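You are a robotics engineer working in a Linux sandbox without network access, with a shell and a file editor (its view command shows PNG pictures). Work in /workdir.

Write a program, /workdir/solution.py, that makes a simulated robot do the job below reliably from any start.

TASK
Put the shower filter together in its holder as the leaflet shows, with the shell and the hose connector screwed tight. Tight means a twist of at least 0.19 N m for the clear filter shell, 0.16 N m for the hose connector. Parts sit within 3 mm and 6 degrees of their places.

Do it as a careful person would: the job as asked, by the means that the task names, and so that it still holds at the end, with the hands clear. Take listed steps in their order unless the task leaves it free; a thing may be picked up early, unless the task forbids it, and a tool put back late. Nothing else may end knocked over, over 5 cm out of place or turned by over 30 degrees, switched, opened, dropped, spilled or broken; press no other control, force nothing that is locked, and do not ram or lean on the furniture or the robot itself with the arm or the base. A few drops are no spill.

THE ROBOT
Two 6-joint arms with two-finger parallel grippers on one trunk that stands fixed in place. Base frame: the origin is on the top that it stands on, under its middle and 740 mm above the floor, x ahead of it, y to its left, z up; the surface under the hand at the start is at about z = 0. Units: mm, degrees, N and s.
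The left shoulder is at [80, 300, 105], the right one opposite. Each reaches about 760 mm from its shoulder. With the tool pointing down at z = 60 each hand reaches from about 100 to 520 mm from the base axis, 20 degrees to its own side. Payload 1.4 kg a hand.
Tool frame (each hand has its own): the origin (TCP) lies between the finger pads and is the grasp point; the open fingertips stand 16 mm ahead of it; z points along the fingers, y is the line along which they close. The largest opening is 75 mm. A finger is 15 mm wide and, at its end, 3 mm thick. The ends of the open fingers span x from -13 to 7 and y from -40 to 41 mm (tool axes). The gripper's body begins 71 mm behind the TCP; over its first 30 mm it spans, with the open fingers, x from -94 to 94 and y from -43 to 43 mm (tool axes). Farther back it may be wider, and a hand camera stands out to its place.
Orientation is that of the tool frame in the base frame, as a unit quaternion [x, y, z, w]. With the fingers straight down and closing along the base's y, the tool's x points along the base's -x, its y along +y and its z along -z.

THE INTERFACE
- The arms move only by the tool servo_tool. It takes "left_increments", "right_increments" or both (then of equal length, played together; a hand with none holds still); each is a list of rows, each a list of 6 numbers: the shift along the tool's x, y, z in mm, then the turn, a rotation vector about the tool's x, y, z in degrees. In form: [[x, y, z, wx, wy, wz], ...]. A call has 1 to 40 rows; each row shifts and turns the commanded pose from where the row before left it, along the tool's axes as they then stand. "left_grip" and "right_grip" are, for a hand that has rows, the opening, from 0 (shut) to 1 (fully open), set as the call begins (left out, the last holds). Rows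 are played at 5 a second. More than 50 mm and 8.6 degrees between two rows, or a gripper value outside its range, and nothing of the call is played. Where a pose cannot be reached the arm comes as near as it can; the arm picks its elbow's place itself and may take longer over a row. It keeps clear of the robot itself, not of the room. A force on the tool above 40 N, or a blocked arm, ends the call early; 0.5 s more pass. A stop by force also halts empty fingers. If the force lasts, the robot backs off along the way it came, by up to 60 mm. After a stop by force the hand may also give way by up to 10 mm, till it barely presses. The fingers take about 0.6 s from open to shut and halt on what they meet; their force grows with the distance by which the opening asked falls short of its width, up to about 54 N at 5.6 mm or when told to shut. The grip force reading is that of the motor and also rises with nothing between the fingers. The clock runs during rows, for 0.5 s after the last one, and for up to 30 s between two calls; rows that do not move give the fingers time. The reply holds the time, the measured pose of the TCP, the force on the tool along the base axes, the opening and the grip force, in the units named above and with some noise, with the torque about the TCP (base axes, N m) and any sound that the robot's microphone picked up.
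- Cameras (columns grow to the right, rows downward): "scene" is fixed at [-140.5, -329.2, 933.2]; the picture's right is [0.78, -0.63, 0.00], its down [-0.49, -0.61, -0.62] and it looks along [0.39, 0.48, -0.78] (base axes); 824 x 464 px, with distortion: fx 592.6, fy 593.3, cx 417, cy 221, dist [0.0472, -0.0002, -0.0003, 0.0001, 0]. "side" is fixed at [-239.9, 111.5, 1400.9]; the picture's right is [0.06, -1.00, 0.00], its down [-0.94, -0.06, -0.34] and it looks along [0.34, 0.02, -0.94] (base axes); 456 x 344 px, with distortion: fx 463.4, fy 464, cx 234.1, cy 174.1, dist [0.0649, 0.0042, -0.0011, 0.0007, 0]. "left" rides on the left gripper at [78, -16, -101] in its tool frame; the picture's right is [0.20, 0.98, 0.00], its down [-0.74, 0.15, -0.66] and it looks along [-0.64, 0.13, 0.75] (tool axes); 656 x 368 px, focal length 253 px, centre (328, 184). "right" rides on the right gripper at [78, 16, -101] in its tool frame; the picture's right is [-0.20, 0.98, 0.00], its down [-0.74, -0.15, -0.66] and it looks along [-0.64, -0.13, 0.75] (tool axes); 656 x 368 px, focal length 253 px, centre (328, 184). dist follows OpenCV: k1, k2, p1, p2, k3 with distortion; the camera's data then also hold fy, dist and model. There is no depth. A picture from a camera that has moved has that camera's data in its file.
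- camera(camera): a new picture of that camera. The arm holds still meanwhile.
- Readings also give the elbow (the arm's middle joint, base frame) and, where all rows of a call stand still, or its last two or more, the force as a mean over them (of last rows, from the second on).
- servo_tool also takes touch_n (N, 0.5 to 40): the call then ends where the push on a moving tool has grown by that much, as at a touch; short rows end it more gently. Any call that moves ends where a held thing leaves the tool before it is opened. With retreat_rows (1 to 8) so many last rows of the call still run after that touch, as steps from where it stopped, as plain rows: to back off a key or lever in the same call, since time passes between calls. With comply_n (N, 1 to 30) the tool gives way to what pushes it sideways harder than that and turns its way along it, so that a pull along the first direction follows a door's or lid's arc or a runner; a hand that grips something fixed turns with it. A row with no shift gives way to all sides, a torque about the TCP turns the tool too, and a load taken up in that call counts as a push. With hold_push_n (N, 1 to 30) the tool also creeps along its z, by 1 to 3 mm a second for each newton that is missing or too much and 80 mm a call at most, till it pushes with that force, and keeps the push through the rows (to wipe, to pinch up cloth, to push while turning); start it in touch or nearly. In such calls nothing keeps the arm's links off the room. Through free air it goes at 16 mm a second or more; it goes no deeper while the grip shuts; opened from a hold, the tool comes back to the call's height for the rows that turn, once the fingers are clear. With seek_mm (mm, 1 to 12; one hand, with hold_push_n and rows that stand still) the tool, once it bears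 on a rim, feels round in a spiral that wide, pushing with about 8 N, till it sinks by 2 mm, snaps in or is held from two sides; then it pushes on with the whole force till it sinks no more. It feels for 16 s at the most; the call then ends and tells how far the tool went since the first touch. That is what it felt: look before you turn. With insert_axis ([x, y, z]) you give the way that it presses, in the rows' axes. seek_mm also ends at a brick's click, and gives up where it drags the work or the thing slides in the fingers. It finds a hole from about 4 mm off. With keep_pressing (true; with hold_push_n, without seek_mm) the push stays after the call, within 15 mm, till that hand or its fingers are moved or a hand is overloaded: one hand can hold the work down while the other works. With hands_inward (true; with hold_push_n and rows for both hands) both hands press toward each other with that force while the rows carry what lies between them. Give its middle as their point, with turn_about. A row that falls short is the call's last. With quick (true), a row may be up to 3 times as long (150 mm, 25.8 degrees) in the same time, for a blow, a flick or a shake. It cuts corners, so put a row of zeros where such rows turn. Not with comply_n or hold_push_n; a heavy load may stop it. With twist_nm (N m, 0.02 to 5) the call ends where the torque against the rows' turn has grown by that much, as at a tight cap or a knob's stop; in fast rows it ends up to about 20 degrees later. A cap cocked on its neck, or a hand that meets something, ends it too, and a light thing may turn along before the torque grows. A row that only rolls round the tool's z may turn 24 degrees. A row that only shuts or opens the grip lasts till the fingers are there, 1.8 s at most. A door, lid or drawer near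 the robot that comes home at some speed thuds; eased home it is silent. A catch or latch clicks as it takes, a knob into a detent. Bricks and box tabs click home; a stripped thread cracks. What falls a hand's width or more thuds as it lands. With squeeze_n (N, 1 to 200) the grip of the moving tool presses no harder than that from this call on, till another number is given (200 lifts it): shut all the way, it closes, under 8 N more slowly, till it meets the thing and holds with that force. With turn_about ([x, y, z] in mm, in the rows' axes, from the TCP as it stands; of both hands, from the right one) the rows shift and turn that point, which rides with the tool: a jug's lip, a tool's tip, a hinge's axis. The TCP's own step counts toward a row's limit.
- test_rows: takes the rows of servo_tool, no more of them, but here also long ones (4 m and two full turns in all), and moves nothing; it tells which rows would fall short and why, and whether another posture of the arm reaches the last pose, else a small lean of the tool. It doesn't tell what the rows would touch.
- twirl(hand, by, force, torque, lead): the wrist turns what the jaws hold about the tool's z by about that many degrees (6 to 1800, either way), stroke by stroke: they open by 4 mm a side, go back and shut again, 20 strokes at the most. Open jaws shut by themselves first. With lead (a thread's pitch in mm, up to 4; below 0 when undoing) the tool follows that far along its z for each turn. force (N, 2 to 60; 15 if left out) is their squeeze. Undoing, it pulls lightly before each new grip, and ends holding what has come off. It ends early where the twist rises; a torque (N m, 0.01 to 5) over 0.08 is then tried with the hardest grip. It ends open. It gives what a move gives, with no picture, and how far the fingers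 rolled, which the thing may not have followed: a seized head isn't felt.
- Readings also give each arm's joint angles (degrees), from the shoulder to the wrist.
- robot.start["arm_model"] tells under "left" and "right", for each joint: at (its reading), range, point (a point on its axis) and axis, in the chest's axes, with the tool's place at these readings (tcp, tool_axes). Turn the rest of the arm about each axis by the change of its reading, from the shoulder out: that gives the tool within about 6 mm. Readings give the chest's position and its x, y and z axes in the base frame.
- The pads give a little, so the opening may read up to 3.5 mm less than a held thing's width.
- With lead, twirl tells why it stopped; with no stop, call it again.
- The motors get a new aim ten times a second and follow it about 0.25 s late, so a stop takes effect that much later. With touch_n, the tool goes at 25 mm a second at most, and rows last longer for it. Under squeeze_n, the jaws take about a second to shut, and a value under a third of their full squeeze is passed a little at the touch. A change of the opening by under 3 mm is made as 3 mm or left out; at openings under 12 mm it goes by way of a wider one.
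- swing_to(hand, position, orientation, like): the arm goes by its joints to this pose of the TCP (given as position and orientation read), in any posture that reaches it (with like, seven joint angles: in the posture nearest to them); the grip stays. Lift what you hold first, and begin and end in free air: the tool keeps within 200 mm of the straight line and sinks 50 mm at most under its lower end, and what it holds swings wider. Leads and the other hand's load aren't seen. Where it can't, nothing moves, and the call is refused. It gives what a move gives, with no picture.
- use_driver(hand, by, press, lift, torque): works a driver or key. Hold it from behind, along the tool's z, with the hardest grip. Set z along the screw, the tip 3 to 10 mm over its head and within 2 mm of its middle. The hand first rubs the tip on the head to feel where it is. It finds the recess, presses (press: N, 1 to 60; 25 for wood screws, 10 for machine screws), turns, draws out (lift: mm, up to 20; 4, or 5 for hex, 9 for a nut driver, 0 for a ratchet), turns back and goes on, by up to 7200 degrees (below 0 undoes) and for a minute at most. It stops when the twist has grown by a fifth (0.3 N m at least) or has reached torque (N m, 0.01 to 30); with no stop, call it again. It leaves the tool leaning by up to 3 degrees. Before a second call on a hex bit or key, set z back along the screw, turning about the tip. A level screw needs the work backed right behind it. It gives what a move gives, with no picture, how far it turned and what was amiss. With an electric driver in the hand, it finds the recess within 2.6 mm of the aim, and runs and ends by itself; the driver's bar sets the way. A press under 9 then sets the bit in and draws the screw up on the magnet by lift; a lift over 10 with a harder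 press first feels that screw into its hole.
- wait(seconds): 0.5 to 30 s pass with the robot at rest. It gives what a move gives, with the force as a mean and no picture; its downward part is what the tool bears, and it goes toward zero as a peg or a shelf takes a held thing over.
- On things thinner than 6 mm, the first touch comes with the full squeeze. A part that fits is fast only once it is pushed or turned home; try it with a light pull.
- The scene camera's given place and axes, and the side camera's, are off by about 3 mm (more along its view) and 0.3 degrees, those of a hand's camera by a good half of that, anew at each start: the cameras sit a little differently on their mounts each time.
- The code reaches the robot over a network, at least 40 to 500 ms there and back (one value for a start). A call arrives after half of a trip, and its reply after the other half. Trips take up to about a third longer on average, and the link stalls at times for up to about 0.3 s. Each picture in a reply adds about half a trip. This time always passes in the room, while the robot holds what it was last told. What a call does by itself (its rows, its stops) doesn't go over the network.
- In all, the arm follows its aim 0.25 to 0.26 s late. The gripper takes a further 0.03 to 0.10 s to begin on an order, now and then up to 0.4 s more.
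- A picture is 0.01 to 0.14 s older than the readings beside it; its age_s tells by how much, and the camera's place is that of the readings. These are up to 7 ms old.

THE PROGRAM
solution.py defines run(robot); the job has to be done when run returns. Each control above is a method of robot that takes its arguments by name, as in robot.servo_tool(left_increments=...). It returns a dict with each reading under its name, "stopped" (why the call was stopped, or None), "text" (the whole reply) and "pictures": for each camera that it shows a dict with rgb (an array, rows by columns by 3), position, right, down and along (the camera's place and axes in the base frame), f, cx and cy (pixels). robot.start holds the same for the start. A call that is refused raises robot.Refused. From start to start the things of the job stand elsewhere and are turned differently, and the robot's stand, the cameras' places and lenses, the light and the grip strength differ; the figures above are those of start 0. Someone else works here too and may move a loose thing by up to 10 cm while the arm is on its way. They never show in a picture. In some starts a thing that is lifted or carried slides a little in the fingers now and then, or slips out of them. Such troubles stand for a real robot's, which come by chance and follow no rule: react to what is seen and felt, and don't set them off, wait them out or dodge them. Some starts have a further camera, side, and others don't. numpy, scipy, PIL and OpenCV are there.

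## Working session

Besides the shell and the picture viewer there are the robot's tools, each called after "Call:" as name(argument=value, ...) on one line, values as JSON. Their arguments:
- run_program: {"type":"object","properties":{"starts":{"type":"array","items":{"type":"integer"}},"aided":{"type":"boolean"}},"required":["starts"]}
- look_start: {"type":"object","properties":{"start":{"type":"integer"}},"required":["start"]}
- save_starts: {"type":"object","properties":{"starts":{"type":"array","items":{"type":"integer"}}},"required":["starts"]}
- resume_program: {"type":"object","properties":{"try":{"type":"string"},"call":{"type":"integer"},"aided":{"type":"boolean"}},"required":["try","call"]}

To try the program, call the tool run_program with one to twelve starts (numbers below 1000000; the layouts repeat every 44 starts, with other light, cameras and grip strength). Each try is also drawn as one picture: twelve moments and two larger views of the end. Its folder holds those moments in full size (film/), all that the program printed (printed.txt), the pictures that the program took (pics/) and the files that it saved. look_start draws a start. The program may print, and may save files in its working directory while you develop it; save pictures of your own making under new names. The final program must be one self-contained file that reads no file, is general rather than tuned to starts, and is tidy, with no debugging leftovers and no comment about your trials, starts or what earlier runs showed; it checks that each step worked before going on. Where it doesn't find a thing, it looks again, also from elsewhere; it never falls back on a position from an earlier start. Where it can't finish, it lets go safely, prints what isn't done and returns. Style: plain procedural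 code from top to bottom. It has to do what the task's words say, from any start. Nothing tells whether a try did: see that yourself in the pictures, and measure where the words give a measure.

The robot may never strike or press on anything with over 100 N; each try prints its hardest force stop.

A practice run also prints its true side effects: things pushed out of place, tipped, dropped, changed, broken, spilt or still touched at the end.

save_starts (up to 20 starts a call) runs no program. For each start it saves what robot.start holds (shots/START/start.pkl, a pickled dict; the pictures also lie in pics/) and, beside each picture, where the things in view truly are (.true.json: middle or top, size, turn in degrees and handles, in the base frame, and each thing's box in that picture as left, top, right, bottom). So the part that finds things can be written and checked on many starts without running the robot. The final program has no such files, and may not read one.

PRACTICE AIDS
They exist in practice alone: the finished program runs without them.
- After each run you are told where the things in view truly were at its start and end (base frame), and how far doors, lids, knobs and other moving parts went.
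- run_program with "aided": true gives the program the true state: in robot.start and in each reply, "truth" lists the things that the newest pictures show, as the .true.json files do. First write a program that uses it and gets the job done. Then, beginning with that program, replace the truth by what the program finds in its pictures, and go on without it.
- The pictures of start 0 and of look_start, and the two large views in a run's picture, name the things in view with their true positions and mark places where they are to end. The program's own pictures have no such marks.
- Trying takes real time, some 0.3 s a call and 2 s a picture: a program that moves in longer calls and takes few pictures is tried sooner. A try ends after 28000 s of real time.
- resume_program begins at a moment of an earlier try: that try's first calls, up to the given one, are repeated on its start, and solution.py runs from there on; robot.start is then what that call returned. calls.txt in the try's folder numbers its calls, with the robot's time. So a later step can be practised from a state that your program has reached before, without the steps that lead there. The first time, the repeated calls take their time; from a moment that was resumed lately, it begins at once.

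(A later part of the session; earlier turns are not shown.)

```bash
cd /workdir; ls; wc -l lib/* devp/*; cat lib/a_kin.py lib/b_things.py
```

```text
build.py
cal1.pkl
cal1.py
cal2.py
cal3.py
cal4.py
cal5.py
dev.py
devp
env.py
fr.py
kin0.py
lay.py
lib
log.txt
mont.py
ov.py
pics
runs
shots
solution.py
src
start0
t1.py
t2.py
v
  159 lib/a_kin.py
  103 lib/b_things.py
  160 lib/c_motion.py
  286 lib/d_vision.py
  301 lib/f_job.py
   29 devp/exp4.py
   67 devp/exp5.py
   20 devp/exp6.py
   34 devp/exp7.py
   47 devp/hook.py
 1206 total
"""Puts the shower filter together in its holder and screws the shell and the hose connector tight."""
from types import SimpleNamespace

import cv2
import numpy as np
from numpy.linalg import inv, norm
from scipy.optimize import least_squares
from scipy.spatial.transform import Rotation

job = SimpleNamespace()


class Trouble(Exception):
    """A step did not work."""


# ---------------------------------------------------------------- geometry of the arms

SIDE = {"left": 1.0, "right": -1.0}
UP = np.array([0.0, 0.0, 1.0])
DOWNWARD = np.diag([-1.0, 1.0, -1.0])
UPPER_ARM, FOREARM, WRIST_DROP = 264.0, np.array([245.0, 0.0, 60.0]), 74.0
WRIST_TO_TCP = np.array([44.0, 0.0, 166.3])
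LOW = np.array([-148.0, -88.0, -88.0, -178.0, -88.0, -118.0])
HIGH = np.array([148.0, 118.0, 85.0, -2.0, 88.0, 118.0])
FULL_OPENING = 75.0


def turn(axis, degrees):
    """Rotation matrices about the axis 0, 1 or 2."""
    angle = np.radians(np.asarray(degrees, float))
    i, j = (axis + 1) % 3, (axis + 2) % 3
    m = np.zeros(angle.shape + (3, 3))
    m[..., axis, axis] = 1.0
    m[..., i, i] = m[..., j, j] = np.cos(angle)
    m[..., j, i] = np.sin(angle)
    m[..., i, j] = -np.sin(angle)
    return m


def frame(place=(0, 0, 0), axes=np.eye(3)):
    place, axes = np.asarray(place, float), np.asarray(axes, float)
    m = np.zeros(np.broadcast_shapes(place.shape[:-1], axes.shape[:-2]) + (4, 4))
    m[..., :3, :3], m[..., :3, 3], m[..., 3, 3] = axes, place, 1.0
    return m


def spin(degrees):
    return frame(axes=turn(2, degrees))


def rise(height):
    return frame(np.multiply.outer(height, UP))


def nudge(x):
    """The pose of a shift (mm) and a rotation vector (degrees)."""
    return frame(x[..., :3], Rotation.from_rotvec(x[..., 3:6], degrees=True).as_matrix())


def nudge_of(pose):
    return np.concatenate([pose[..., :3, 3], Rotation.from_matrix(pose[..., :3, :3]).as_rotvec(degrees=True)], -1)


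def apply(pose, points):
    return points @ np.swapaxes(pose[..., :3, :3], -1, -2) + pose[..., None, :3, 3]


def foot(hand):
    return np.array([60.0, 300.0 * SIDE[hand], 105.0])


def arm_points(hand, q):
    """Shoulder, elbow, the wrist's pose and the tool's pose for one or many sets of joint angles."""
    q = np.asarray(q, float)
    swing = turn(2, q[..., 0])
    shoulder = foot(hand) + 20.0 * swing[..., 0]
    elbow = shoulder + UPPER_ARM * (swing @ turn(1, q[..., 1]))[..., 2]
    wrist = elbow + swing @ turn(1, q[..., 1] + q[..., 2]) @ FOREARM
    pitch = swing @ turn(1, q[..., 1] + q[..., 2] + q[..., 3])
    axes = pitch @ turn(0, q[..., 4]) @ turn(2, q[..., 5]) @ DOWNWARD
    return shoulder, elbow, frame(wrist, pitch), frame(wrist - WRIST_DROP * pitch[..., 2] + axes @ WRIST_TO_TCP, axes)


def tool_pose(hand, q):
    return arm_points(hand, q)[3]


def joints_for(hand, pose):
    """Joint angles for tool poses; nan where the arm is too short."""
    axes = pose[..., :3, :3]
    centre = pose[..., :3, 3] - axes @ WRIST_TO_TCP - foot(hand)
    swing = np.degrees(np.arctan2(centre[..., 1], centre[..., 0]))
    m = turn(2, -swing) @ axes @ DOWNWARD
    pitch = np.arctan2(m[..., 0, 2], m[..., 2, 2])
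    lean = np.degrees(np.arcsin(np.clip(-m[..., 1, 2], -1, 1)))
    roll = np.degrees(np.arctan2(m[..., 1, 0], m[..., 1, 1]))
    out = np.hypot(centre[..., 0], centre[..., 1]) - 20.0 + WRIST_DROP * np.sin(pitch)
    up = centre[..., 2] + WRIST_DROP * np.cos(pitch)
    fore = norm(FOREARM)
    cosine = (out ** 2 + up ** 2 - UPPER_ARM ** 2 - fore ** 2) / (2 * UPPER_ARM * fore)
    bend = np.arccos(np.where(np.abs(cosine) < 0.96, cosine, np.nan))
    shoulder = np.degrees(np.arctan2(out, up) - np.arctan2(fore * np.sin(bend), UPPER_ARM + fore * np.cos(bend)))
    elbow = np.degrees(bend - np.arctan2(FOREARM[0], FOREARM[2]))
    return np.stack([swing, shoulder, elbow, np.degrees(pitch) - shoulder - elbow, lean, roll], -1)


def levers(hand, q):
    """How strongly the arm's weight bears on each joint."""
    shoulder, elbow, wrist, tool = arm_points(hand, q)
    swing, joint = turn(2, q[..., 0]), wrist[..., :3, 3]
    weight = tool[..., :3, 3] + tool[..., :3, :3] @ [-35.0, 0.0, -100.0]
    out, across = swing[..., 0], swing[..., 1]
    return np.stack([0 * q[..., 0], ((joint - shoulder) * out).sum(-1) / 300, ((joint - elbow) * out).sum(-1) / 300,
                     ((weight - joint) * out).sum(-1) / 100, ((weight - joint) * across).sum(-1) / 100,
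                     tool[..., 2, 1]], -1)


# What an arm's readings get wrong: joint offsets, sag, play and the camera's seat, with their likely spread.
USUAL_ERRORS = np.array([[0, 0, 0, 0, 0, 0], [0, 0.2, -0.2, 0.7, -0.1, 0],
                         [-0.15, -0.1, -0.04, -0.04, -0.03, -0.1], [0, 0, 0, 0, 0, 0]])
ERROR_SPREAD = np.array([[1.0, 1.0, 1.2, 2.5, 2.5, 3.0], [0.01, 0.4, 0.4, 0.3, 0.4, 0.3],
                         [0.05, 0.1, 0.05, 0.05, 0.04, 0.08], [1.5, 1.5, 2.5, 0.2, 0.2, 0.2]])


def joint_error(hand, q, heading, errors=None):
    """True minus read joint angles."""
    offset, sag, play, _ = job.arms[hand].errors if errors is None else errors
    return offset + sag * levers(hand, q) + play * heading


def true_joints(hand):
    arm = job.arms[hand]
    return arm.q + joint_error(hand, arm.q, arm.heading)


def true_tool(hand):
    return tool_pose(hand, true_joints(hand))


def joint_room(hand, q):
    """Degrees left to the nearest joint stop; negative beyond it."""
    read = q - job.arms[hand].errors[0]
    return np.nan_to_num(np.minimum(read - LOW, HIGH - read).min(-1), nan=-99.0)


def read_pose(reply, hand):
    return frame(reply[hand + "_position"], Rotation.from_quat(reply[hand + "_orientation"]).as_matrix())


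def read_joints(reply, hand):
    """The joint angles that agree best with the rounded joint and pose readings."""
    a, side = reply[hand + "_joint angles"], SIDE[hand]
    q = np.array([-side * a[0], a[1], a[3] - 90, a[4] - 90, side * (a[5] - 90), side * a[6]])
    here, scale = inv(tool_pose(hand, q)), np.array([0.1, 0.1, 0.1, 0.05, 0.05, 0.05])
    slopes = nudge_of(here @ tool_pose(hand, q + 0.03 * np.eye(6))) / scale
    return q + 0.03 * np.linalg.solve(slopes @ slopes.T + np.eye(6), slopes @ (nudge_of(here @ read_pose(reply, hand)) / scale))


# ---------------------------------------------------------------- the things of the job

def shape(solids, rings, walls, **more):
    """A turned thing along its z: solids (r, z0, z1), rings (z, r, points, tone) and walls (r, z0, z1, points, tone).

    The tone is 1 where the inner side of an edge is the brighter one, -1 where it is the darker one, else 0.
    """
    return SimpleNamespace(solids=solids, rings=rings, walls=walls, radius=max(s[0] for s in solids),
                           height=max(s[2] for s in solids), **more)


PLATE = np.array([49.8, 64.75, 10.0])
LEAFLET = np.array([96.5, 210.0, 265.0])
SHAPES = {
    "holder": shape([(35.5, 10, 28), (29.2, 28, 47.7), (25.3, 47.7, 60)],
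                    [(10, 35.5, 24, -1), (28, 35.5, 32, 1), (47.7, 29.2, 32, 1), (60, 25.3, 48, 1), (60, 22.1, 48, -1)],
                    [(35.5, 10, 28, 3, -1), (29.2, 28, 47.7, 4, 0), (25.3, 47.7, 60, 3, 0)]),
    "strainer": shape([(21, 0, 5), (6.2, 5, 28)],
                      [(0, 21, 32, 0), (5, 21, 40, 0), (5, 17.8, 32, 0), (28, 5.8, 20, 1)], [(6.1, 5, 28, 8, 0)],
                      hold=19.0, width=12.5, seat=50.0, gates=[(60.0, "holder")], squeeze=25),
    "core": shape([(13, 0, 75)], [(0, 13, 32, -1), (75, 13, 32, 0), (75, 7, 20, -1)], [(13, 0, 75, 20, -1)],
                  hold=50.0, width=26.0, seat=55.0, gates=[(78.0, "strainer")], squeeze=25),
    "sleeve": shape([(20.5, 0, 75)], [(0, 20.5, 40, 0), (75, 20.5, 40, 1), (75, 14.2, 28, -1)], [(20.5, 0, 75, 20, 0)],
                    hold=48.0, width=41.0, seat=55.0, gates=[(130.0, "core"), (60.0, "holder")], squeeze=20),
    "shell": shape([(28.6, 0, 50), (29.6, 50, 84), (28.5, 84, 89), (9.8, 89, 101)],
                   [(0, 28.5, 56, 0), (84, 28.5, 48, 0), (89, 28.5, 48, 0), (101, 9.8, 24, 0)],
                   [(28.6, 0, 48, 14, 1), (29.5, 52, 84, 10, 1), (9.8, 89, 101, 4, 0)],
                   hold=58.0, width=59.0, seat=50.0, gates=[(130.0, "sleeve"), (60.0, "holder")], squeeze=35,
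                   pitch=3.0, slip=12),
    "connector": shape([(14.5, 0, 18), (12.5, 18, 20), (10, 20, 34.6), (8.7, 34.6, 36)],
                       [(0, 14.5, 20, 0), (18, 14.5, 36, 1), (34.6, 10, 28, 1), (36, 7.1, 48, -1)],
                       [(15, 0, 16, 5, 0), (10, 22, 34.6, 5, 0)],
                       hold=14.5, width=30.0, seat=139.0, gates=[(151.0, "shell")], squeeze=30, pitch=1.8, slip=20),
}
PARTS = ["strainer", "core", "sleeve", "shell", "connector"]


# ---------------------------------------------------------------- keeping clear

FINGER_BALLS = np.array([(-11, 1.5, 14, 2), (5, 1.5, 14, 2), (-14, 2.5, 0, 3), (6, 2.5, 0, 3), (-22, 4, -20, 5),
                         (5, 4, -20, 5), (-36, 7, -40, 8), (-17, 8, -40, 8), (2, 8, -40, 8), (-76, 10, -64, 12),
                         (-52, 11, -61, 12), (-27, 12, -60, 12), (-2, 13, -60, 13)], float)
PALM_BALLS = np.array([(x, y, -83, 14) for x in (-80, -55, -30, -5) for y in (-38, -13, 13, 38)]
                      + [(-44, 0, -118, 33), (-44, 0, -160, 35), (15, 0, -122, 9), (45, 0, -112, 12)], float)
WRIST_BALLS = np.array([(55, 0, -74, 36), (50, 0, -20, 36), (0, 0, 0, 42)], float)
MAST_BALLS = np.array([(0, 0, 10, 52), (0, 0, 60, 40), (-100, 0, 790, 100), (-165, 0, 680, 45)]
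                      + [(-0.3 * z, 0, 60 + z, 27) for z in range(30, 580, 30)], float)


def arm_balls(hand, q, opening, load=None):
    """Balls that cover the hand, the forearm and a load (name, pose in the tool): their middles and radii."""
    _, elbow, wrist, tool = arm_points(hand, q)
    finger = FINGER_BALLS + [0, opening / 2, 0, 0]
    balls = [finger, finger * [1, -1, 1, 1], PALM_BALLS, [(79, -16 * SIDE[hand], -101, 18)]]
    if load:
        for r, z0, z1 in SHAPES[load[0]].solids:
            rim = apply(load[1] @ spin(np.arange(0, 360, 45)), np.outer(np.linspace(z0, z1, 3), UP) + [r - 1, 0, 0])
            balls.append(np.c_[rim.reshape(-1, 3), np.ones(24)])
    balls = np.vstack(balls)
    forearm = elbow[..., None, :] + np.linspace(0, 0.8, 5)[:, None] * (wrist[..., :3, 3] - elbow)[..., None, :]
    return (np.concatenate([apply(tool, balls[:, :3]), apply(wrist, WRIST_BALLS[:, :3]), forearm], -2),
            np.r_[balls[:, 3], WRIST_BALLS[:, 3], 52, 42, 40, 40, 40])


def stand_balls(hand):
    """Balls that cover an arm's foot and upper arm."""
    shoulder, elbow, _, _ = arm_points(hand, true_joints(hand))
    balls = [(*foot(hand)[:2], z, 48) for z in (30, 70)]
    return np.array(balls + [(*p, 44) for p in np.linspace(shoulder, elbow, 7)])


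def distance_to(name, pose, points):
    p = (points - pose[:3, 3]) @ pose[:3, :3]
    out, z = np.hypot(p[..., 0], p[..., 1]), p[..., 2]
    if name == "leaflet":
        face = (-p[..., 0] - LEAFLET[0] + 0.506 * z) / np.hypot(1, 0.506)
        sides = [(face, p[..., 0] - LEAFLET[0], np.abs(p[..., 1]) - LEAFLET[1], z - LEAFLET[2])]
    else:
        sides = [(out - r, z0 - z, z - z1) for r, z0, z1 in SHAPES[name].solids]
    if name == "holder":
        sides.append((np.abs(p[..., 0]) - PLATE[0], np.abs(p[..., 1]) - PLATE[1], z - PLATE[2] - 2))
    return np.min([norm(np.maximum(s, 0), axis=0) + np.minimum(np.max(s, 0), 0) for s in sides], 0)


def clearance(hand, q, opening, load=None, skip=()):
    """The least distance of the arm from the table, the things and the rest of the robot."""
    middles, radii = arm_balls(hand, np.nan_to_num(q), opening, load)
    gaps = middles[..., 2] + (50.0 if "table" in skip else 0.0)
    for name, pose in job.things.items():
        if name not in skip:
            gaps = np.minimum(gaps, distance_to(name, pose, middles) - (10 if name == "leaflet" else 0))
    other = other_hand(hand)
    robot = np.vstack([MAST_BALLS, stand_balls(other), stand_balls(hand)[:3],
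                       np.column_stack(arm_balls(other, true_joints(other), 75.0))[26:]])
    squares = (middles ** 2).sum(-1)[..., None] + (robot[:, :3] ** 2).sum(1) - 2 * middles @ robot[:, :3].T
    gaps = np.minimum(gaps, (np.sqrt(np.abs(squares)) - robot[:, 3] - 10).min(-1))
    return (gaps - radii).min(-1)


def other_hand(hand):
    return "left" if hand == "right" else "right"
```

```bash
cd /workdir; cat lib/c_motion.py lib/d_vision.py
```

```text
# ---------------------------------------------------------------- moving

# How far the command has to lead each joint against its friction, rising and falling.
USUAL_DRAG = np.array([[0.42, 0.9, 0.75, 0.95, 0.8, 0.8], [-0.42, -0.9, -1.25, -0.95, -0.8, -0.8]])
PAD_MIDDLE = np.array([-3.0, 0.0, 8.0])
RAISED = np.array([0.0, -22.0, -8.0, -12.0, 0.0, 0.0])


def take_readings(reply):
    job.reply = reply
    for hand, arm in job.arms.items():
        q = read_joints(reply, hand)
        arm.heading = np.where(np.abs(q - arm.q) > 0.06, np.sign(q - arm.q), arm.heading)
        arm.q, arm.opening = q, reply[hand + "_grip_width"]


def command(hand, aims, opening=None, **options):
    """Plays commanded joint angles, a row each. Returns why the robot stopped early, or None."""
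    arm = job.arms[hand]
    rows = []
    for a, b in zip([arm.aim, *aims], aims):
        step = nudge_of(inv(tool_pose(hand, a)) @ tool_pose(hand, b))
        poses = tool_pose(hand, np.linspace(a, b, int(max(norm(step[:3]) / 48, norm(step[3:]) / 8.3)) + 2))
        rows += nudge_of(inv(poses[:-1]) @ poses[1:]).tolist()
    if opening is not None:
        options[hand + "_grip"] = float(np.clip(opening / FULL_OPENING, 0, 1))
    for first in range(0, len(rows), 40):
        take_readings(job.robot.servo_tool(**{hand + "_increments": rows[first:first + 40]}, **options))
        if job.reply["stopped"]:
            arm.aim = arm.q + arm.drag.mean(0)
            return job.reply["stopped"]
    arm.aim = aims[-1]
    return None


def follow(hand, path, free=True, rest=3, **options):
    """Leads the arm through true joint angles. In free air it also learns the joints' friction."""
    arm = job.arms[hand]
    at, heading, aims = arm.q, arm.heading, []
    for q in path:
        step = q - at - joint_error(hand, q, heading)
        moving = np.abs(step) > 0.04
        heading = np.where(moving, np.sign(step), heading)
        at = np.where(moving, q - joint_error(hand, q, heading), at)
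        aims.append(at + np.where(moving, np.where(heading > 0, *arm.drag), arm.drag.mean(0)))
    aims = np.clip(aims + aims[-1:] * rest, LOW + 0.8, HIGH - 0.8)
    stopped = command(hand, aims, **options)
    if free and not stopped:
        for way, sign in enumerate((1, -1)):
            lead = np.clip(arm.aim - arm.q, USUAL_DRAG[way] - 1.5, USUAL_DRAG[way] + 1.5)
            arm.drag[way] = np.where(moving & (heading == sign), lead, arm.drag[way])
    return stopped


def slopes_at(hand, point):
    """How a point that rides with the tool moves for each degree of each joint."""
    q = true_joints(hand)
    places = apply(tool_pose(hand, q + 0.01 * np.eye(7, 6)), point[None])[:, 0]
    return (places[:6] - places[6]).T / 0.01


def trim(hand, point, place, within):
    """Brings a point that rides with the tool to a place, by the shoulder and the wrist alone: they stick least."""
    for _ in range(7):
        error = place - apply(true_tool(hand), point[None])[0]
        if norm(error[:2]) < within and abs(error[2]) < 1.0:
            break
        slopes = slopes_at(hand, point)
        joints, axes = ([1, 3, 4], 3) if abs(error[2]) > 0.9 else ([3, 4], 2)
        system = np.vstack([slopes[:axes, joints], 0.3 * np.eye(len(joints))])
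        step = np.zeros(6)
        step[joints] = np.linalg.lstsq(system, np.r_[error[:axes], np.zeros(len(joints))], rcond=None)[0]
        follow(hand, [true_joints(hand) + step.clip(-2, 2)])


def settle(hand, goal, within):
    """Corrects the arm till its pads are that many mm from where the goal puts them."""
    if np.abs(goal - true_joints(hand)).max() > 0.5:
        follow(hand, [goal])
    trim(hand, PAD_MIDDLE, apply(tool_pose(hand, goal), PAD_MIDDLE[None])[0], within)


def joint_line(hand, corners, pace=1.0):
    """Joint angles in short steps from the first corner through the others."""
    path = []
    for a, b in zip(corners[:-1], corners[1:]):
        places = tool_pose(hand, np.linspace(a, b, 9))[:, :3, 3]
        steps = max(norm(np.diff(places, axis=0), axis=1).max() * 8 / 28, np.abs(b - a).max() / 7,
                    (abs(b[0] - a[0]) + abs((b - a)[1:4].sum()) + np.abs(b - a)[4:].sum()) / 7.5) / pace
        path.extend(np.linspace(a, b, int(steps) + 2)[1:])


def straight_line(hand, pose, step):
    start = true_tool(hand)
    change = nudge_of(inv(start) @ pose)
    steps = int(max(norm(change[:3]) / step, norm(change[3:]) / 5)) + 1
    path = joints_for(hand, start @ nudge(np.outer(np.arange(1, steps + 1) / steps, change)))
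    if joint_room(hand, path).min() < -1:
        raise Trouble("the arm does not reach along its way")
    return path


def glide(hand, pose, step=10.0, within=None, **options):
    """Moves the tool in a straight line."""
    path = straight_line(hand, pose, step)
    stopped = follow(hand, path, **options)
    if stopped:
        raise Trouble(stopped)
    if within:
        settle(hand, path[-1], within)


def detours(hand, q):
    """Postures over the given one by which the arm can leave it or come to it."""
    raised = RAISED + [q[0], 0, 0, 0, 0.5 * q[4], q[5]]
    above = joints_for(hand, rise(45.0) @ tool_pose(hand, q))
    lift = [above] if joint_room(hand, above) > 2 else []
    return [[], lift, [q + 0.3 * (raised - q)], lift + [q + 0.6 * (raised - q)], lift + [raised],
            lift + [raised, RAISED + [q[0], 0, 0, 0, 0, 0]]]


def travel(hand, goal, opening=None, within=None):
    """Moves the arm to true joint angles by the shortest way that keeps clear of everything."""
    arm, start = job.arms[hand], true_joints(hand)
    paths = [joint_line(hand, [start, *leave, *come[::-1], goal], 0.6 if arm.load else 1.0)
             for leave in detours(hand, start) for come in detours(hand, goal)]
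    best, least = None, np.inf
    for path in sorted(paths, key=len):
        fine = np.vstack([np.linspace(a, b, 2, endpoint=False) for a, b in zip([start, *path], path)] + [goal])
        gaps = clearance(hand, fine, max(arm.opening, opening or 0), arm.load)
        gone = np.r_[0, norm(np.diff(tool_pose(hand, fine)[:, :3, 3], axis=0), axis=1).cumsum()]
        wanted = np.minimum(job.margin, np.minimum(gaps[0] + 0.15 * gone, gaps[-1] + 0.15 * (gone[-1] - gone)) - 3)
        lack = max((wanted - gaps).max(), 0) + 10 * max(min(gaps[0], gaps[-1], 5) - gaps.min() - 3, 0)
        if lack < least:
            best, least = path, lack
        if lack == 0:
            break
    if least > job.margin + 15:
        raise Trouble("no free way for the %s arm" % hand)
    stopped = follow(hand, best, opening=opening)
    if stopped:
        raise Trouble(stopped)
    if within:
        settle(hand, goal, within)


def park(hand):
    goal = RAISED + [45 * SIDE[hand], 0, 0, 0, 0, 0]
    if np.abs(true_joints(hand) - goal).max() > 8:
        travel(hand, goal)


def set_grip(hand, opening, squeeze=200, rows=4):
    """Works the fingers while the arm rests."""
    arm = job.arms[hand]
    command(hand, np.tile(arm.q + arm.drag.mean(0), (rows, 1)), opening, squeeze_n=squeeze)
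    return arm.opening


# ---------------------------------------------------------------- fitting outlines to pictures

FINGER_CORNERS = np.array([(x, y, z) for z, front, back, thick in ((16, 7, -13, 3), (-19, 10, -24, 8), (-60, 11, -70, 25),
                                                                  (-70, 11, -88, 26))
                           for x in (front, back) for y in (0, thick)], float)


def picture_pose(picture):
    axes = np.array([picture["right"], picture["down"], picture["along"]]).T
    return frame(picture["position"], Rotation.from_matrix(axes).as_matrix())


def make_view(picture, camera):
    """A picture made ready for fitting: no distortion, its gradients, and which pixels the fingers leave free."""
    rgb = np.ascontiguousarray(picture["rgb"], np.uint8)
    lens = np.array([[picture["f"], 0, picture["cx"] - 0.5], [0, picture.get("fy", picture["f"]), picture["cy"] - 0.5],
                     [0, 0, 1]])
    free = np.ones(rgb.shape[:2], np.uint8)
    if picture.get("dist") is not None:
        rgb, free = (cv2.undistort(image, lens, np.asarray(picture["dist"], float)) for image in (rgb, free))
    colours = cv2.cvtColor(rgb, cv2.COLOR_RGB2YCrCb).astype(np.float32)
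    soft = cv2.GaussianBlur(np.dstack([110 * np.log(colours[..., 0] + 40), 1.5 * colours[..., 1:]]), (0, 0), 0.7)
    view = SimpleNamespace(camera=camera, rgb=rgb, lens=lens, free=free, pose=picture_pose(picture),
                           gx=cv2.Sobel(soft, -1, 1, 0, scale=0.125), gy=cv2.Sobel(soft, -1, 0, 1, scale=0.125))
    if camera in SIDE:
        arm = job.arms[camera]
        view.q, view.heading = joints_for(camera, view.pose @ inv(arm.mount)), arm.heading
        fingers = np.zeros_like(free)
        fingers[283:] = 1
        for sign in (1, -1):
            corners = (FINGER_CORNERS + [0, arm.opening / 2, 0]) * [1, sign, 1]
            uv = pixels(view, apply(inv(arm.mount @ nudge(arm.errors[3])), corners)).round().astype(np.int32)
            for first in (0, 4, 8):
                cv2.fillConvexPoly(fingers, cv2.convexHull(uv[first:first + 8]), 1)
        view.free = 1 - cv2.dilate(fingers, np.ones((9, 9), np.uint8))
        view.pose = camera_pose(camera, view.q, view.heading)
    return view


def look(camera):
    return make_view(job.robot.camera(camera=camera)["pictures"][camera], camera)


def camera_pose(hand, q, heading, errors=None):
    """Where a hand's camera truly is at the joint angles read."""
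    arm = job.arms[hand]
    errors = arm.errors if errors is None else errors
    return tool_pose(hand, q + joint_error(hand, q, heading, errors)) @ arm.mount @ nudge(errors[3])


def pixels(view, points):
    """Pixels of points given in the camera's axes."""
    return points[..., :2] / np.maximum(points[..., 2:], 1.0) * np.diag(view.lens)[:2] + view.lens[:2, 2]


def usable(view, points):
    """Which points (in the camera's axes) fall on free pixels."""
    uv = pixels(view, points).round().astype(int)
    height, width = view.free.shape
    inside = (points[..., 2] > 20) & (uv > 2).all(-1) & (uv < [width - 3, height - 3]).all(-1)
    return inside & (view.free[uv[..., 1].clip(0, height - 1), uv[..., 0].clip(0, width - 1)] > 0)


def hidden(points, eye, solids, grown):
    """Which points lie behind upright cylinders, grown by so much, as seen from the eye."""
    d = eye - points
    a = np.maximum((d[:, :2] ** 2).sum(1), 1e-9)
    b = (points[:, :2] * d[:, :2]).sum(1) / a
    c = (points[:, :2] ** 2).sum(1)
    dz = np.where(np.abs(d[:, 2]) < 1e-6, 1e-6, d[:, 2])
    hit = np.zeros(len(points), bool)
    for r, z0, z1 in solids:
        half = np.sqrt(np.maximum(b * b - (c - (r + grown) ** 2) / a, 0))
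        t0, t1 = (z0 - grown - points[:, 2]) / dz, (z1 + grown - points[:, 2]) / dz
        enter = np.maximum(np.maximum(-b - half, np.minimum(t0, t1)), 0)
        hit |= enter < np.minimum(np.minimum(half - b, np.maximum(t0, t1)), 1)
    return hit


def outline(name, eye):
    """Points on a thing's edges as seen from the eye: rows of place, tangent, outward direction and tone."""
    rows = []

    def line(a, b, out, count, tone):
        places = a + np.outer((np.arange(count) + 0.5) / count, b - a)
        rows.append(np.c_[places, np.tile(np.r_[(b - a) / norm(b - a), out, tone], (count, 1))])

    def ring(middle, r, count, tone):
        axes = turn(2, np.arange(count) * 360 / count)
        rows.append(np.c_[middle + r * axes[..., 0], axes[..., 1], axes[..., 0], np.full(count, tone)])

    for z, r, count, tone in SHAPES[name].rings:
        ring(z * UP, r, count, tone)
    for r, z0, z1, count, tone in SHAPES[name].walls:
        spread = np.arccos(min(r / max(np.hypot(*eye[:2]), 1e-6), 1.0))
        for out in turn(2, np.degrees(np.arctan2(eye[1], eye[0]) + np.array([spread, -spread])))[..., 0]:
            line(r * out + z0 * UP, r * out + z1 * UP, out, count, tone)
    if name == "holder":
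        for side, axes in enumerate(turn(2, [0, 90, 180, 270])):
            out, half = axes[:, 0], PLATE[side % 2]
            along, top = axes[:, 1] * (PLATE[1 - side % 2] - 4), out * (half - 0.3) + (PLATE[2] - 0.3) * UP
            ring(np.sign(out + axes[:, 1]).round() * [38, 53, 0] + 12 * UP, 4.1, 10, 1)
            if out @ eye > half:
                line(out * half - along, out * half + along, out, 16, -1)
            else:
                line(top - along, top + along, out, 32, -1)
            if out @ eye > half + 0.3 * eye[2]:
                line(top - along, top + along, out, 16, 1)
    rows = np.vstack(rows)
    return rows[~hidden(rows[:, :3], eye, SHAPES[name].solids, -0.25)]


def traced(view, name, pose, others):
    """The visible edge points of a thing at a pose: places on it, pixels, normals in the picture and tones."""
    seen = inv(view.pose) @ pose
    rows = outline(name, inv(seen)[:3, 3])
    keep = usable(view, apply(seen, rows[:, :3]))
    for other, where in others.items():
        if other != name and other in SHAPES:
            to_other = inv(where)
            keep &= ~hidden(apply(to_other @ pose, rows[:, :3]), (to_other @ view.pose)[:3, 3], SHAPES[other].solids, 0.7)
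    rows = rows[keep]
    uv, ahead, outside = (pixels(view, apply(seen, rows[:, :3] + 0.2 * step)) for step in (0, rows[:, 3:6], rows[:, 6:9]))
    normals = (ahead - uv)[:, ::-1] * [-1, 1] / np.maximum(norm(ahead - uv, axis=1, keepdims=True), 1e-9)
    normals *= np.where(((outside - uv) * normals).sum(1, keepdims=True) < 0, -1, 1)
    return rows[:, :3], uv, normals, rows[:, 9]


def nearest_edges(view, uv, normals, tones, reach):
    """For each point, how far along its normal the fitting edge lies, and how clear that edge is (0 to 1)."""
    offsets = np.arange(-np.ceil(reach * 2) - 1, np.ceil(reach * 2) + 2) * 0.5
    tangents = normals[:, ::-1] * [1, -1]
    gx = gy = 0
    for side in (-1.0, 0.0, 1.0):
        at = (uv[:, None] + offsets[:, None] * normals[:, None] + side * tangents[:, None]).astype(np.float32)
        gx = gx + cv2.remap(view.gx, at, None, cv2.INTER_CUBIC) / 3
        gy = gy + cv2.remap(view.gy, at, None, cv2.INTER_CUBIC) / 3
    across, along = (gx * v[:, None, :1] + gy * v[:, None, 1:] for v in (normals, tangents))
    across[..., 0] *= across[..., 0] * tones[:, None] <= 0
    strength = np.sqrt(np.maximum((across ** 2).sum(-1) - 1.5 * (along ** 2).sum(-1), 0))
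    mid = strength[:, 1:-1]
    merit = ((mid >= strength[:, :-2]) & (mid > strength[:, 2:])) * mid / (mid + 6.0)
    merit *= np.exp(-0.5 * (offsets[1:-1] / (0.7 * reach)) ** 2)
    k = merit.argmax(1) + 1
    a, b, c = (strength[np.arange(len(uv)), k + d] for d in (-1, 0, 1))
    shift = offsets[k] + 0.25 * np.clip((a - c) / np.minimum(a - 2 * b + c, -1e-6), -1, 1)
    return shift, (merit.max(1) > 0) * b / (b + 6.0)


def edge_maps(view):
    """For twelve directions, how clear an edge lies at or next to each pixel."""
    if not hasattr(view, "maps"):
        xx, xy, yy = ((a * b).sum(-1) for a, b in ((view.gx, view.gx), (view.gx, view.gy), (view.gy, view.gy)))
        view.maps = []
        for angle in np.arange(12) * np.pi / 6:
            edge = np.sqrt(np.maximum((xx - yy) * np.cos(angle) + 2 * xy * np.sin(angle) - 0.6 * (xx + yy), 0) / 0.4)
            edge = cv2.dilate((edge / (edge + 8)).astype(np.float32), np.ones((3, 3), np.uint8))
            view.maps.append(np.where(view.free, cv2.GaussianBlur(edge, (0, 0), 1.0), np.float32(0.15)))
    return view.maps


def search(view, name, poses, reach, others, keep=4):
    """Slides the outlines of these poses over the picture and gives the best matches, swung about the camera."""
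    maps = np.pad(edge_maps(view), ((0, 0), (reach, reach), (reach, reach)), constant_values=0.15)
    found = []
    for pose in poses:
        _, uv, normals, _ = traced(view, name, pose, others)
        if len(uv) < 15:
            continue
        ways = np.round(np.arctan2(normals[:, 1], normals[:, 0]) / np.pi * 12).astype(int) % 12
        total = sum(maps[way, v:v + 2 * reach + 1, u:u + 2 * reach + 1] for (u, v), way in zip(uv.round().astype(int), ways))
        for _ in range(2):
            _, score, _, at = cv2.minMaxLoc(total)
            cv2.circle(total, at, 3, 0, -1)
            a, b = (inv(view.lens) @ np.append(uv.mean(0) + shift, 1) for shift in (0, np.array(at) - reach))
            swing = nudge(np.r_[0, 0, 0, np.degrees(np.cross(a, b) / norm(a) / norm(b))])
            found.append((score / len(uv), view.pose @ swing @ inv(view.pose) @ pose))
    return [pose for _, pose in sorted(found, key=lambda f: -f[0])[:keep]]


def refine(view, name, pose, expected, spread, others, reaches=(4, 3, 2, 2, 1.5, 1.5)):
    """Fits a thing's pose to the edges. It is held near the expected pose by the spread (mm, degrees; its own axes)."""
    fit = SimpleNamespace(pose=pose, support=0.0, points=0, information=np.zeros((6, 6)))
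    prior = np.diag(np.asarray(spread, float) ** -2)
    for reach in reaches:
        places, uv, normals, tones = traced(view, name, fit.pose, others)
        if len(uv) < 15:
            fit.support = 0.0
            break
        shift, weight = nearest_edges(view, uv, normals, tones, reach)
        weight = weight / (1 + (shift / (0.4 * reach)) ** 2) ** 2
        moved = pixels(view, apply(inv(view.pose) @ fit.pose @ nudge(0.01 * np.eye(6)), places))
        slopes = ((moved - uv) * normals).sum(-1) / 0.01
        fit.information, fit.support, fit.points = (slopes * weight) @ slopes.T, weight.mean(), len(uv)
        pull = (slopes * weight) @ shift - prior @ nudge_of(inv(expected) @ fit.pose)
        fit.pose = fit.pose @ nudge(np.linalg.solve(fit.information + prior, pull))
    return fit


def in_view():
    """All things with their poses, those in the hands included."""
    return dict(job.things, **{arm.load[0]: true_tool(hand) @ arm.load[1] for hand, arm in job.arms.items() if arm.load})


def locate(view, name, expected, spread, reach, trials=None, others=None):
    """The best fit of a thing within so many pixels of its expected pose or of the trial poses."""
    others = in_view() if others is None else others
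    starts = [expected] + search(view, name, [expected] if trials is None else trials, reach, others)
    return max((refine(view, name, start, expected, spread, others) for start in starts), key=lambda fit: fit.support)


# ---------------------------------------------------------------- learning the arms' errors from the holder

def calibrate():
    """Fits both arms' errors and the holder's place to all sightings of the holder."""
    def unpack(x):
        errors = USUAL_ERRORS + ERROR_SPREAD * x[3:].reshape(2, 4, 6)
        return job.holder_guess @ frame([6 * x[0], 6 * x[1], 0], turn(2, 3 * x[2])), dict(zip(SIDE, errors))

    def misfit(x):
        holder, errors = unpack(x)
        parts = [x]
        for hand, (q, heading, seen, weight) in sightings.items():
            slip = nudge_of(inv(camera_pose(hand, q, heading, errors[hand]) @ seen) @ holder)
            slip = (weight @ slip[..., None])[..., 0]
            parts.append((slip / (1 + (slip ** 2).sum(1, keepdims=True) / 12) ** 0.35).ravel())
        return np.concatenate(parts)

    sightings = {hand: [np.array(column) for column in zip(*arm.sightings)]
                 for hand, arm in job.arms.items() if arm.sightings}
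    job.unknowns = least_squares(misfit, job.unknowns, method="lm", xtol=1e-4, ftol=1e-4).x
    job.things["holder"], errors = unpack(job.unknowns)
    for hand, arm in job.arms.items():
        arm.errors = errors[hand]


def sight_holder(view):
    """Measures the holder in a hand's picture and improves the calibration with it."""
    arm, holder = job.arms[view.camera], job.things["holder"]
    if len(arm.sightings) < 2:
        ray = (inv(view.pose) @ holder)[:3, 3]
        trials = [view.pose @ nudge(np.r_[ray * scale, ray / norm(ray) * angle]) @ inv(view.pose) @ holder
                  for scale in (-0.06, 0, 0.06) for angle in (-5, 0, 5)]
        fit = locate(view, "holder", holder, [30, 30, 30, 5, 5, 5], 55, trials)
    else:
        fit = locate(view, "holder", holder, [6, 6, 6, 1.5, 1.5, 1.5], 12)
    if fit.support < 0.3 or fit.points < 60:
        return False
    noise = inv(fit.information + 1e-4 * np.eye(6)) + np.diag([0.35, 0.35, 0.5, 0.15, 0.15, 0.12]) ** 2
    arm.sightings.append((view.q, view.heading, inv(view.pose) @ fit.pose, np.linalg.cholesky(inv(noise)).T))
    calibrate()
    view.pose = camera_pose(view.camera, view.q, view.heading)
    return True


def viewpoint(hand, target, distance, roll=None, gap=30.0):
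    """Joint angles from which a hand's camera sees the target past the open fingers, as steeply as may be."""
    arm = job.arms[hand]
    swing = np.degrees(np.arctan2(*(target - foot(hand))[1::-1]))
    rolls = np.arange(-90, 91, 30) if roll is None else roll + np.array([-15, 0, 15])
    pitch, lean, rolls, far, low = (g.ravel() for g in np.meshgrid(np.arange(-50, 21, 10), np.arange(-30, 31, 15), rolls,
                                                                   [1.0, 1.2, 1.45], [-0.42, -0.2]))
    axes = turn(2, swing) @ turn(1, pitch) @ turn(0, lean) @ turn(2, rolls) @ DOWNWARD
    ray = np.stack([0 * low, low, 1 + 0 * low], 1) @ arm.mount[:3, :3].T
    ray = (axes @ (ray / norm(ray, axis=1, keepdims=True))[..., None])[..., 0]
    q = joints_for(hand, frame(target - distance * far[:, None] * ray - axes @ arm.mount[:3, 3], axes))
    cost = 60 * np.abs(np.arccos(-ray[:, 2]) - 0.5) + 60 * (far - 1) + 0.1 * np.abs(q[:, 4])
    cost += 0.1 * np.abs(q[:, 5] - (arm.q[5] if roll is None else roll))
    order = [i for i in np.argsort(cost) if joint_room(hand, q[i]) > 6][:200]
    for i in order:
        if clearance(hand, q[i], FULL_OPENING, arm.load) > gap:
            return q[i]
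    return None


def learn_arm(hand):
    """Shows a hand the holder from several sides."""
    arm = job.arms[hand]
    for roll, distance in ((0, 260), (-75, 210), (0, 190), (75, 210), (35, 240), (-35, 240)):
        q = viewpoint(hand, job.things["holder"][:3, 3] + 30 * UP, distance, roll, 30 if arm.sightings else 50)
        if q is not None and len(arm.sightings) < 4:
            travel(hand, q)
            sight_holder(look(hand))
    return len(arm.sightings) >= 2
```

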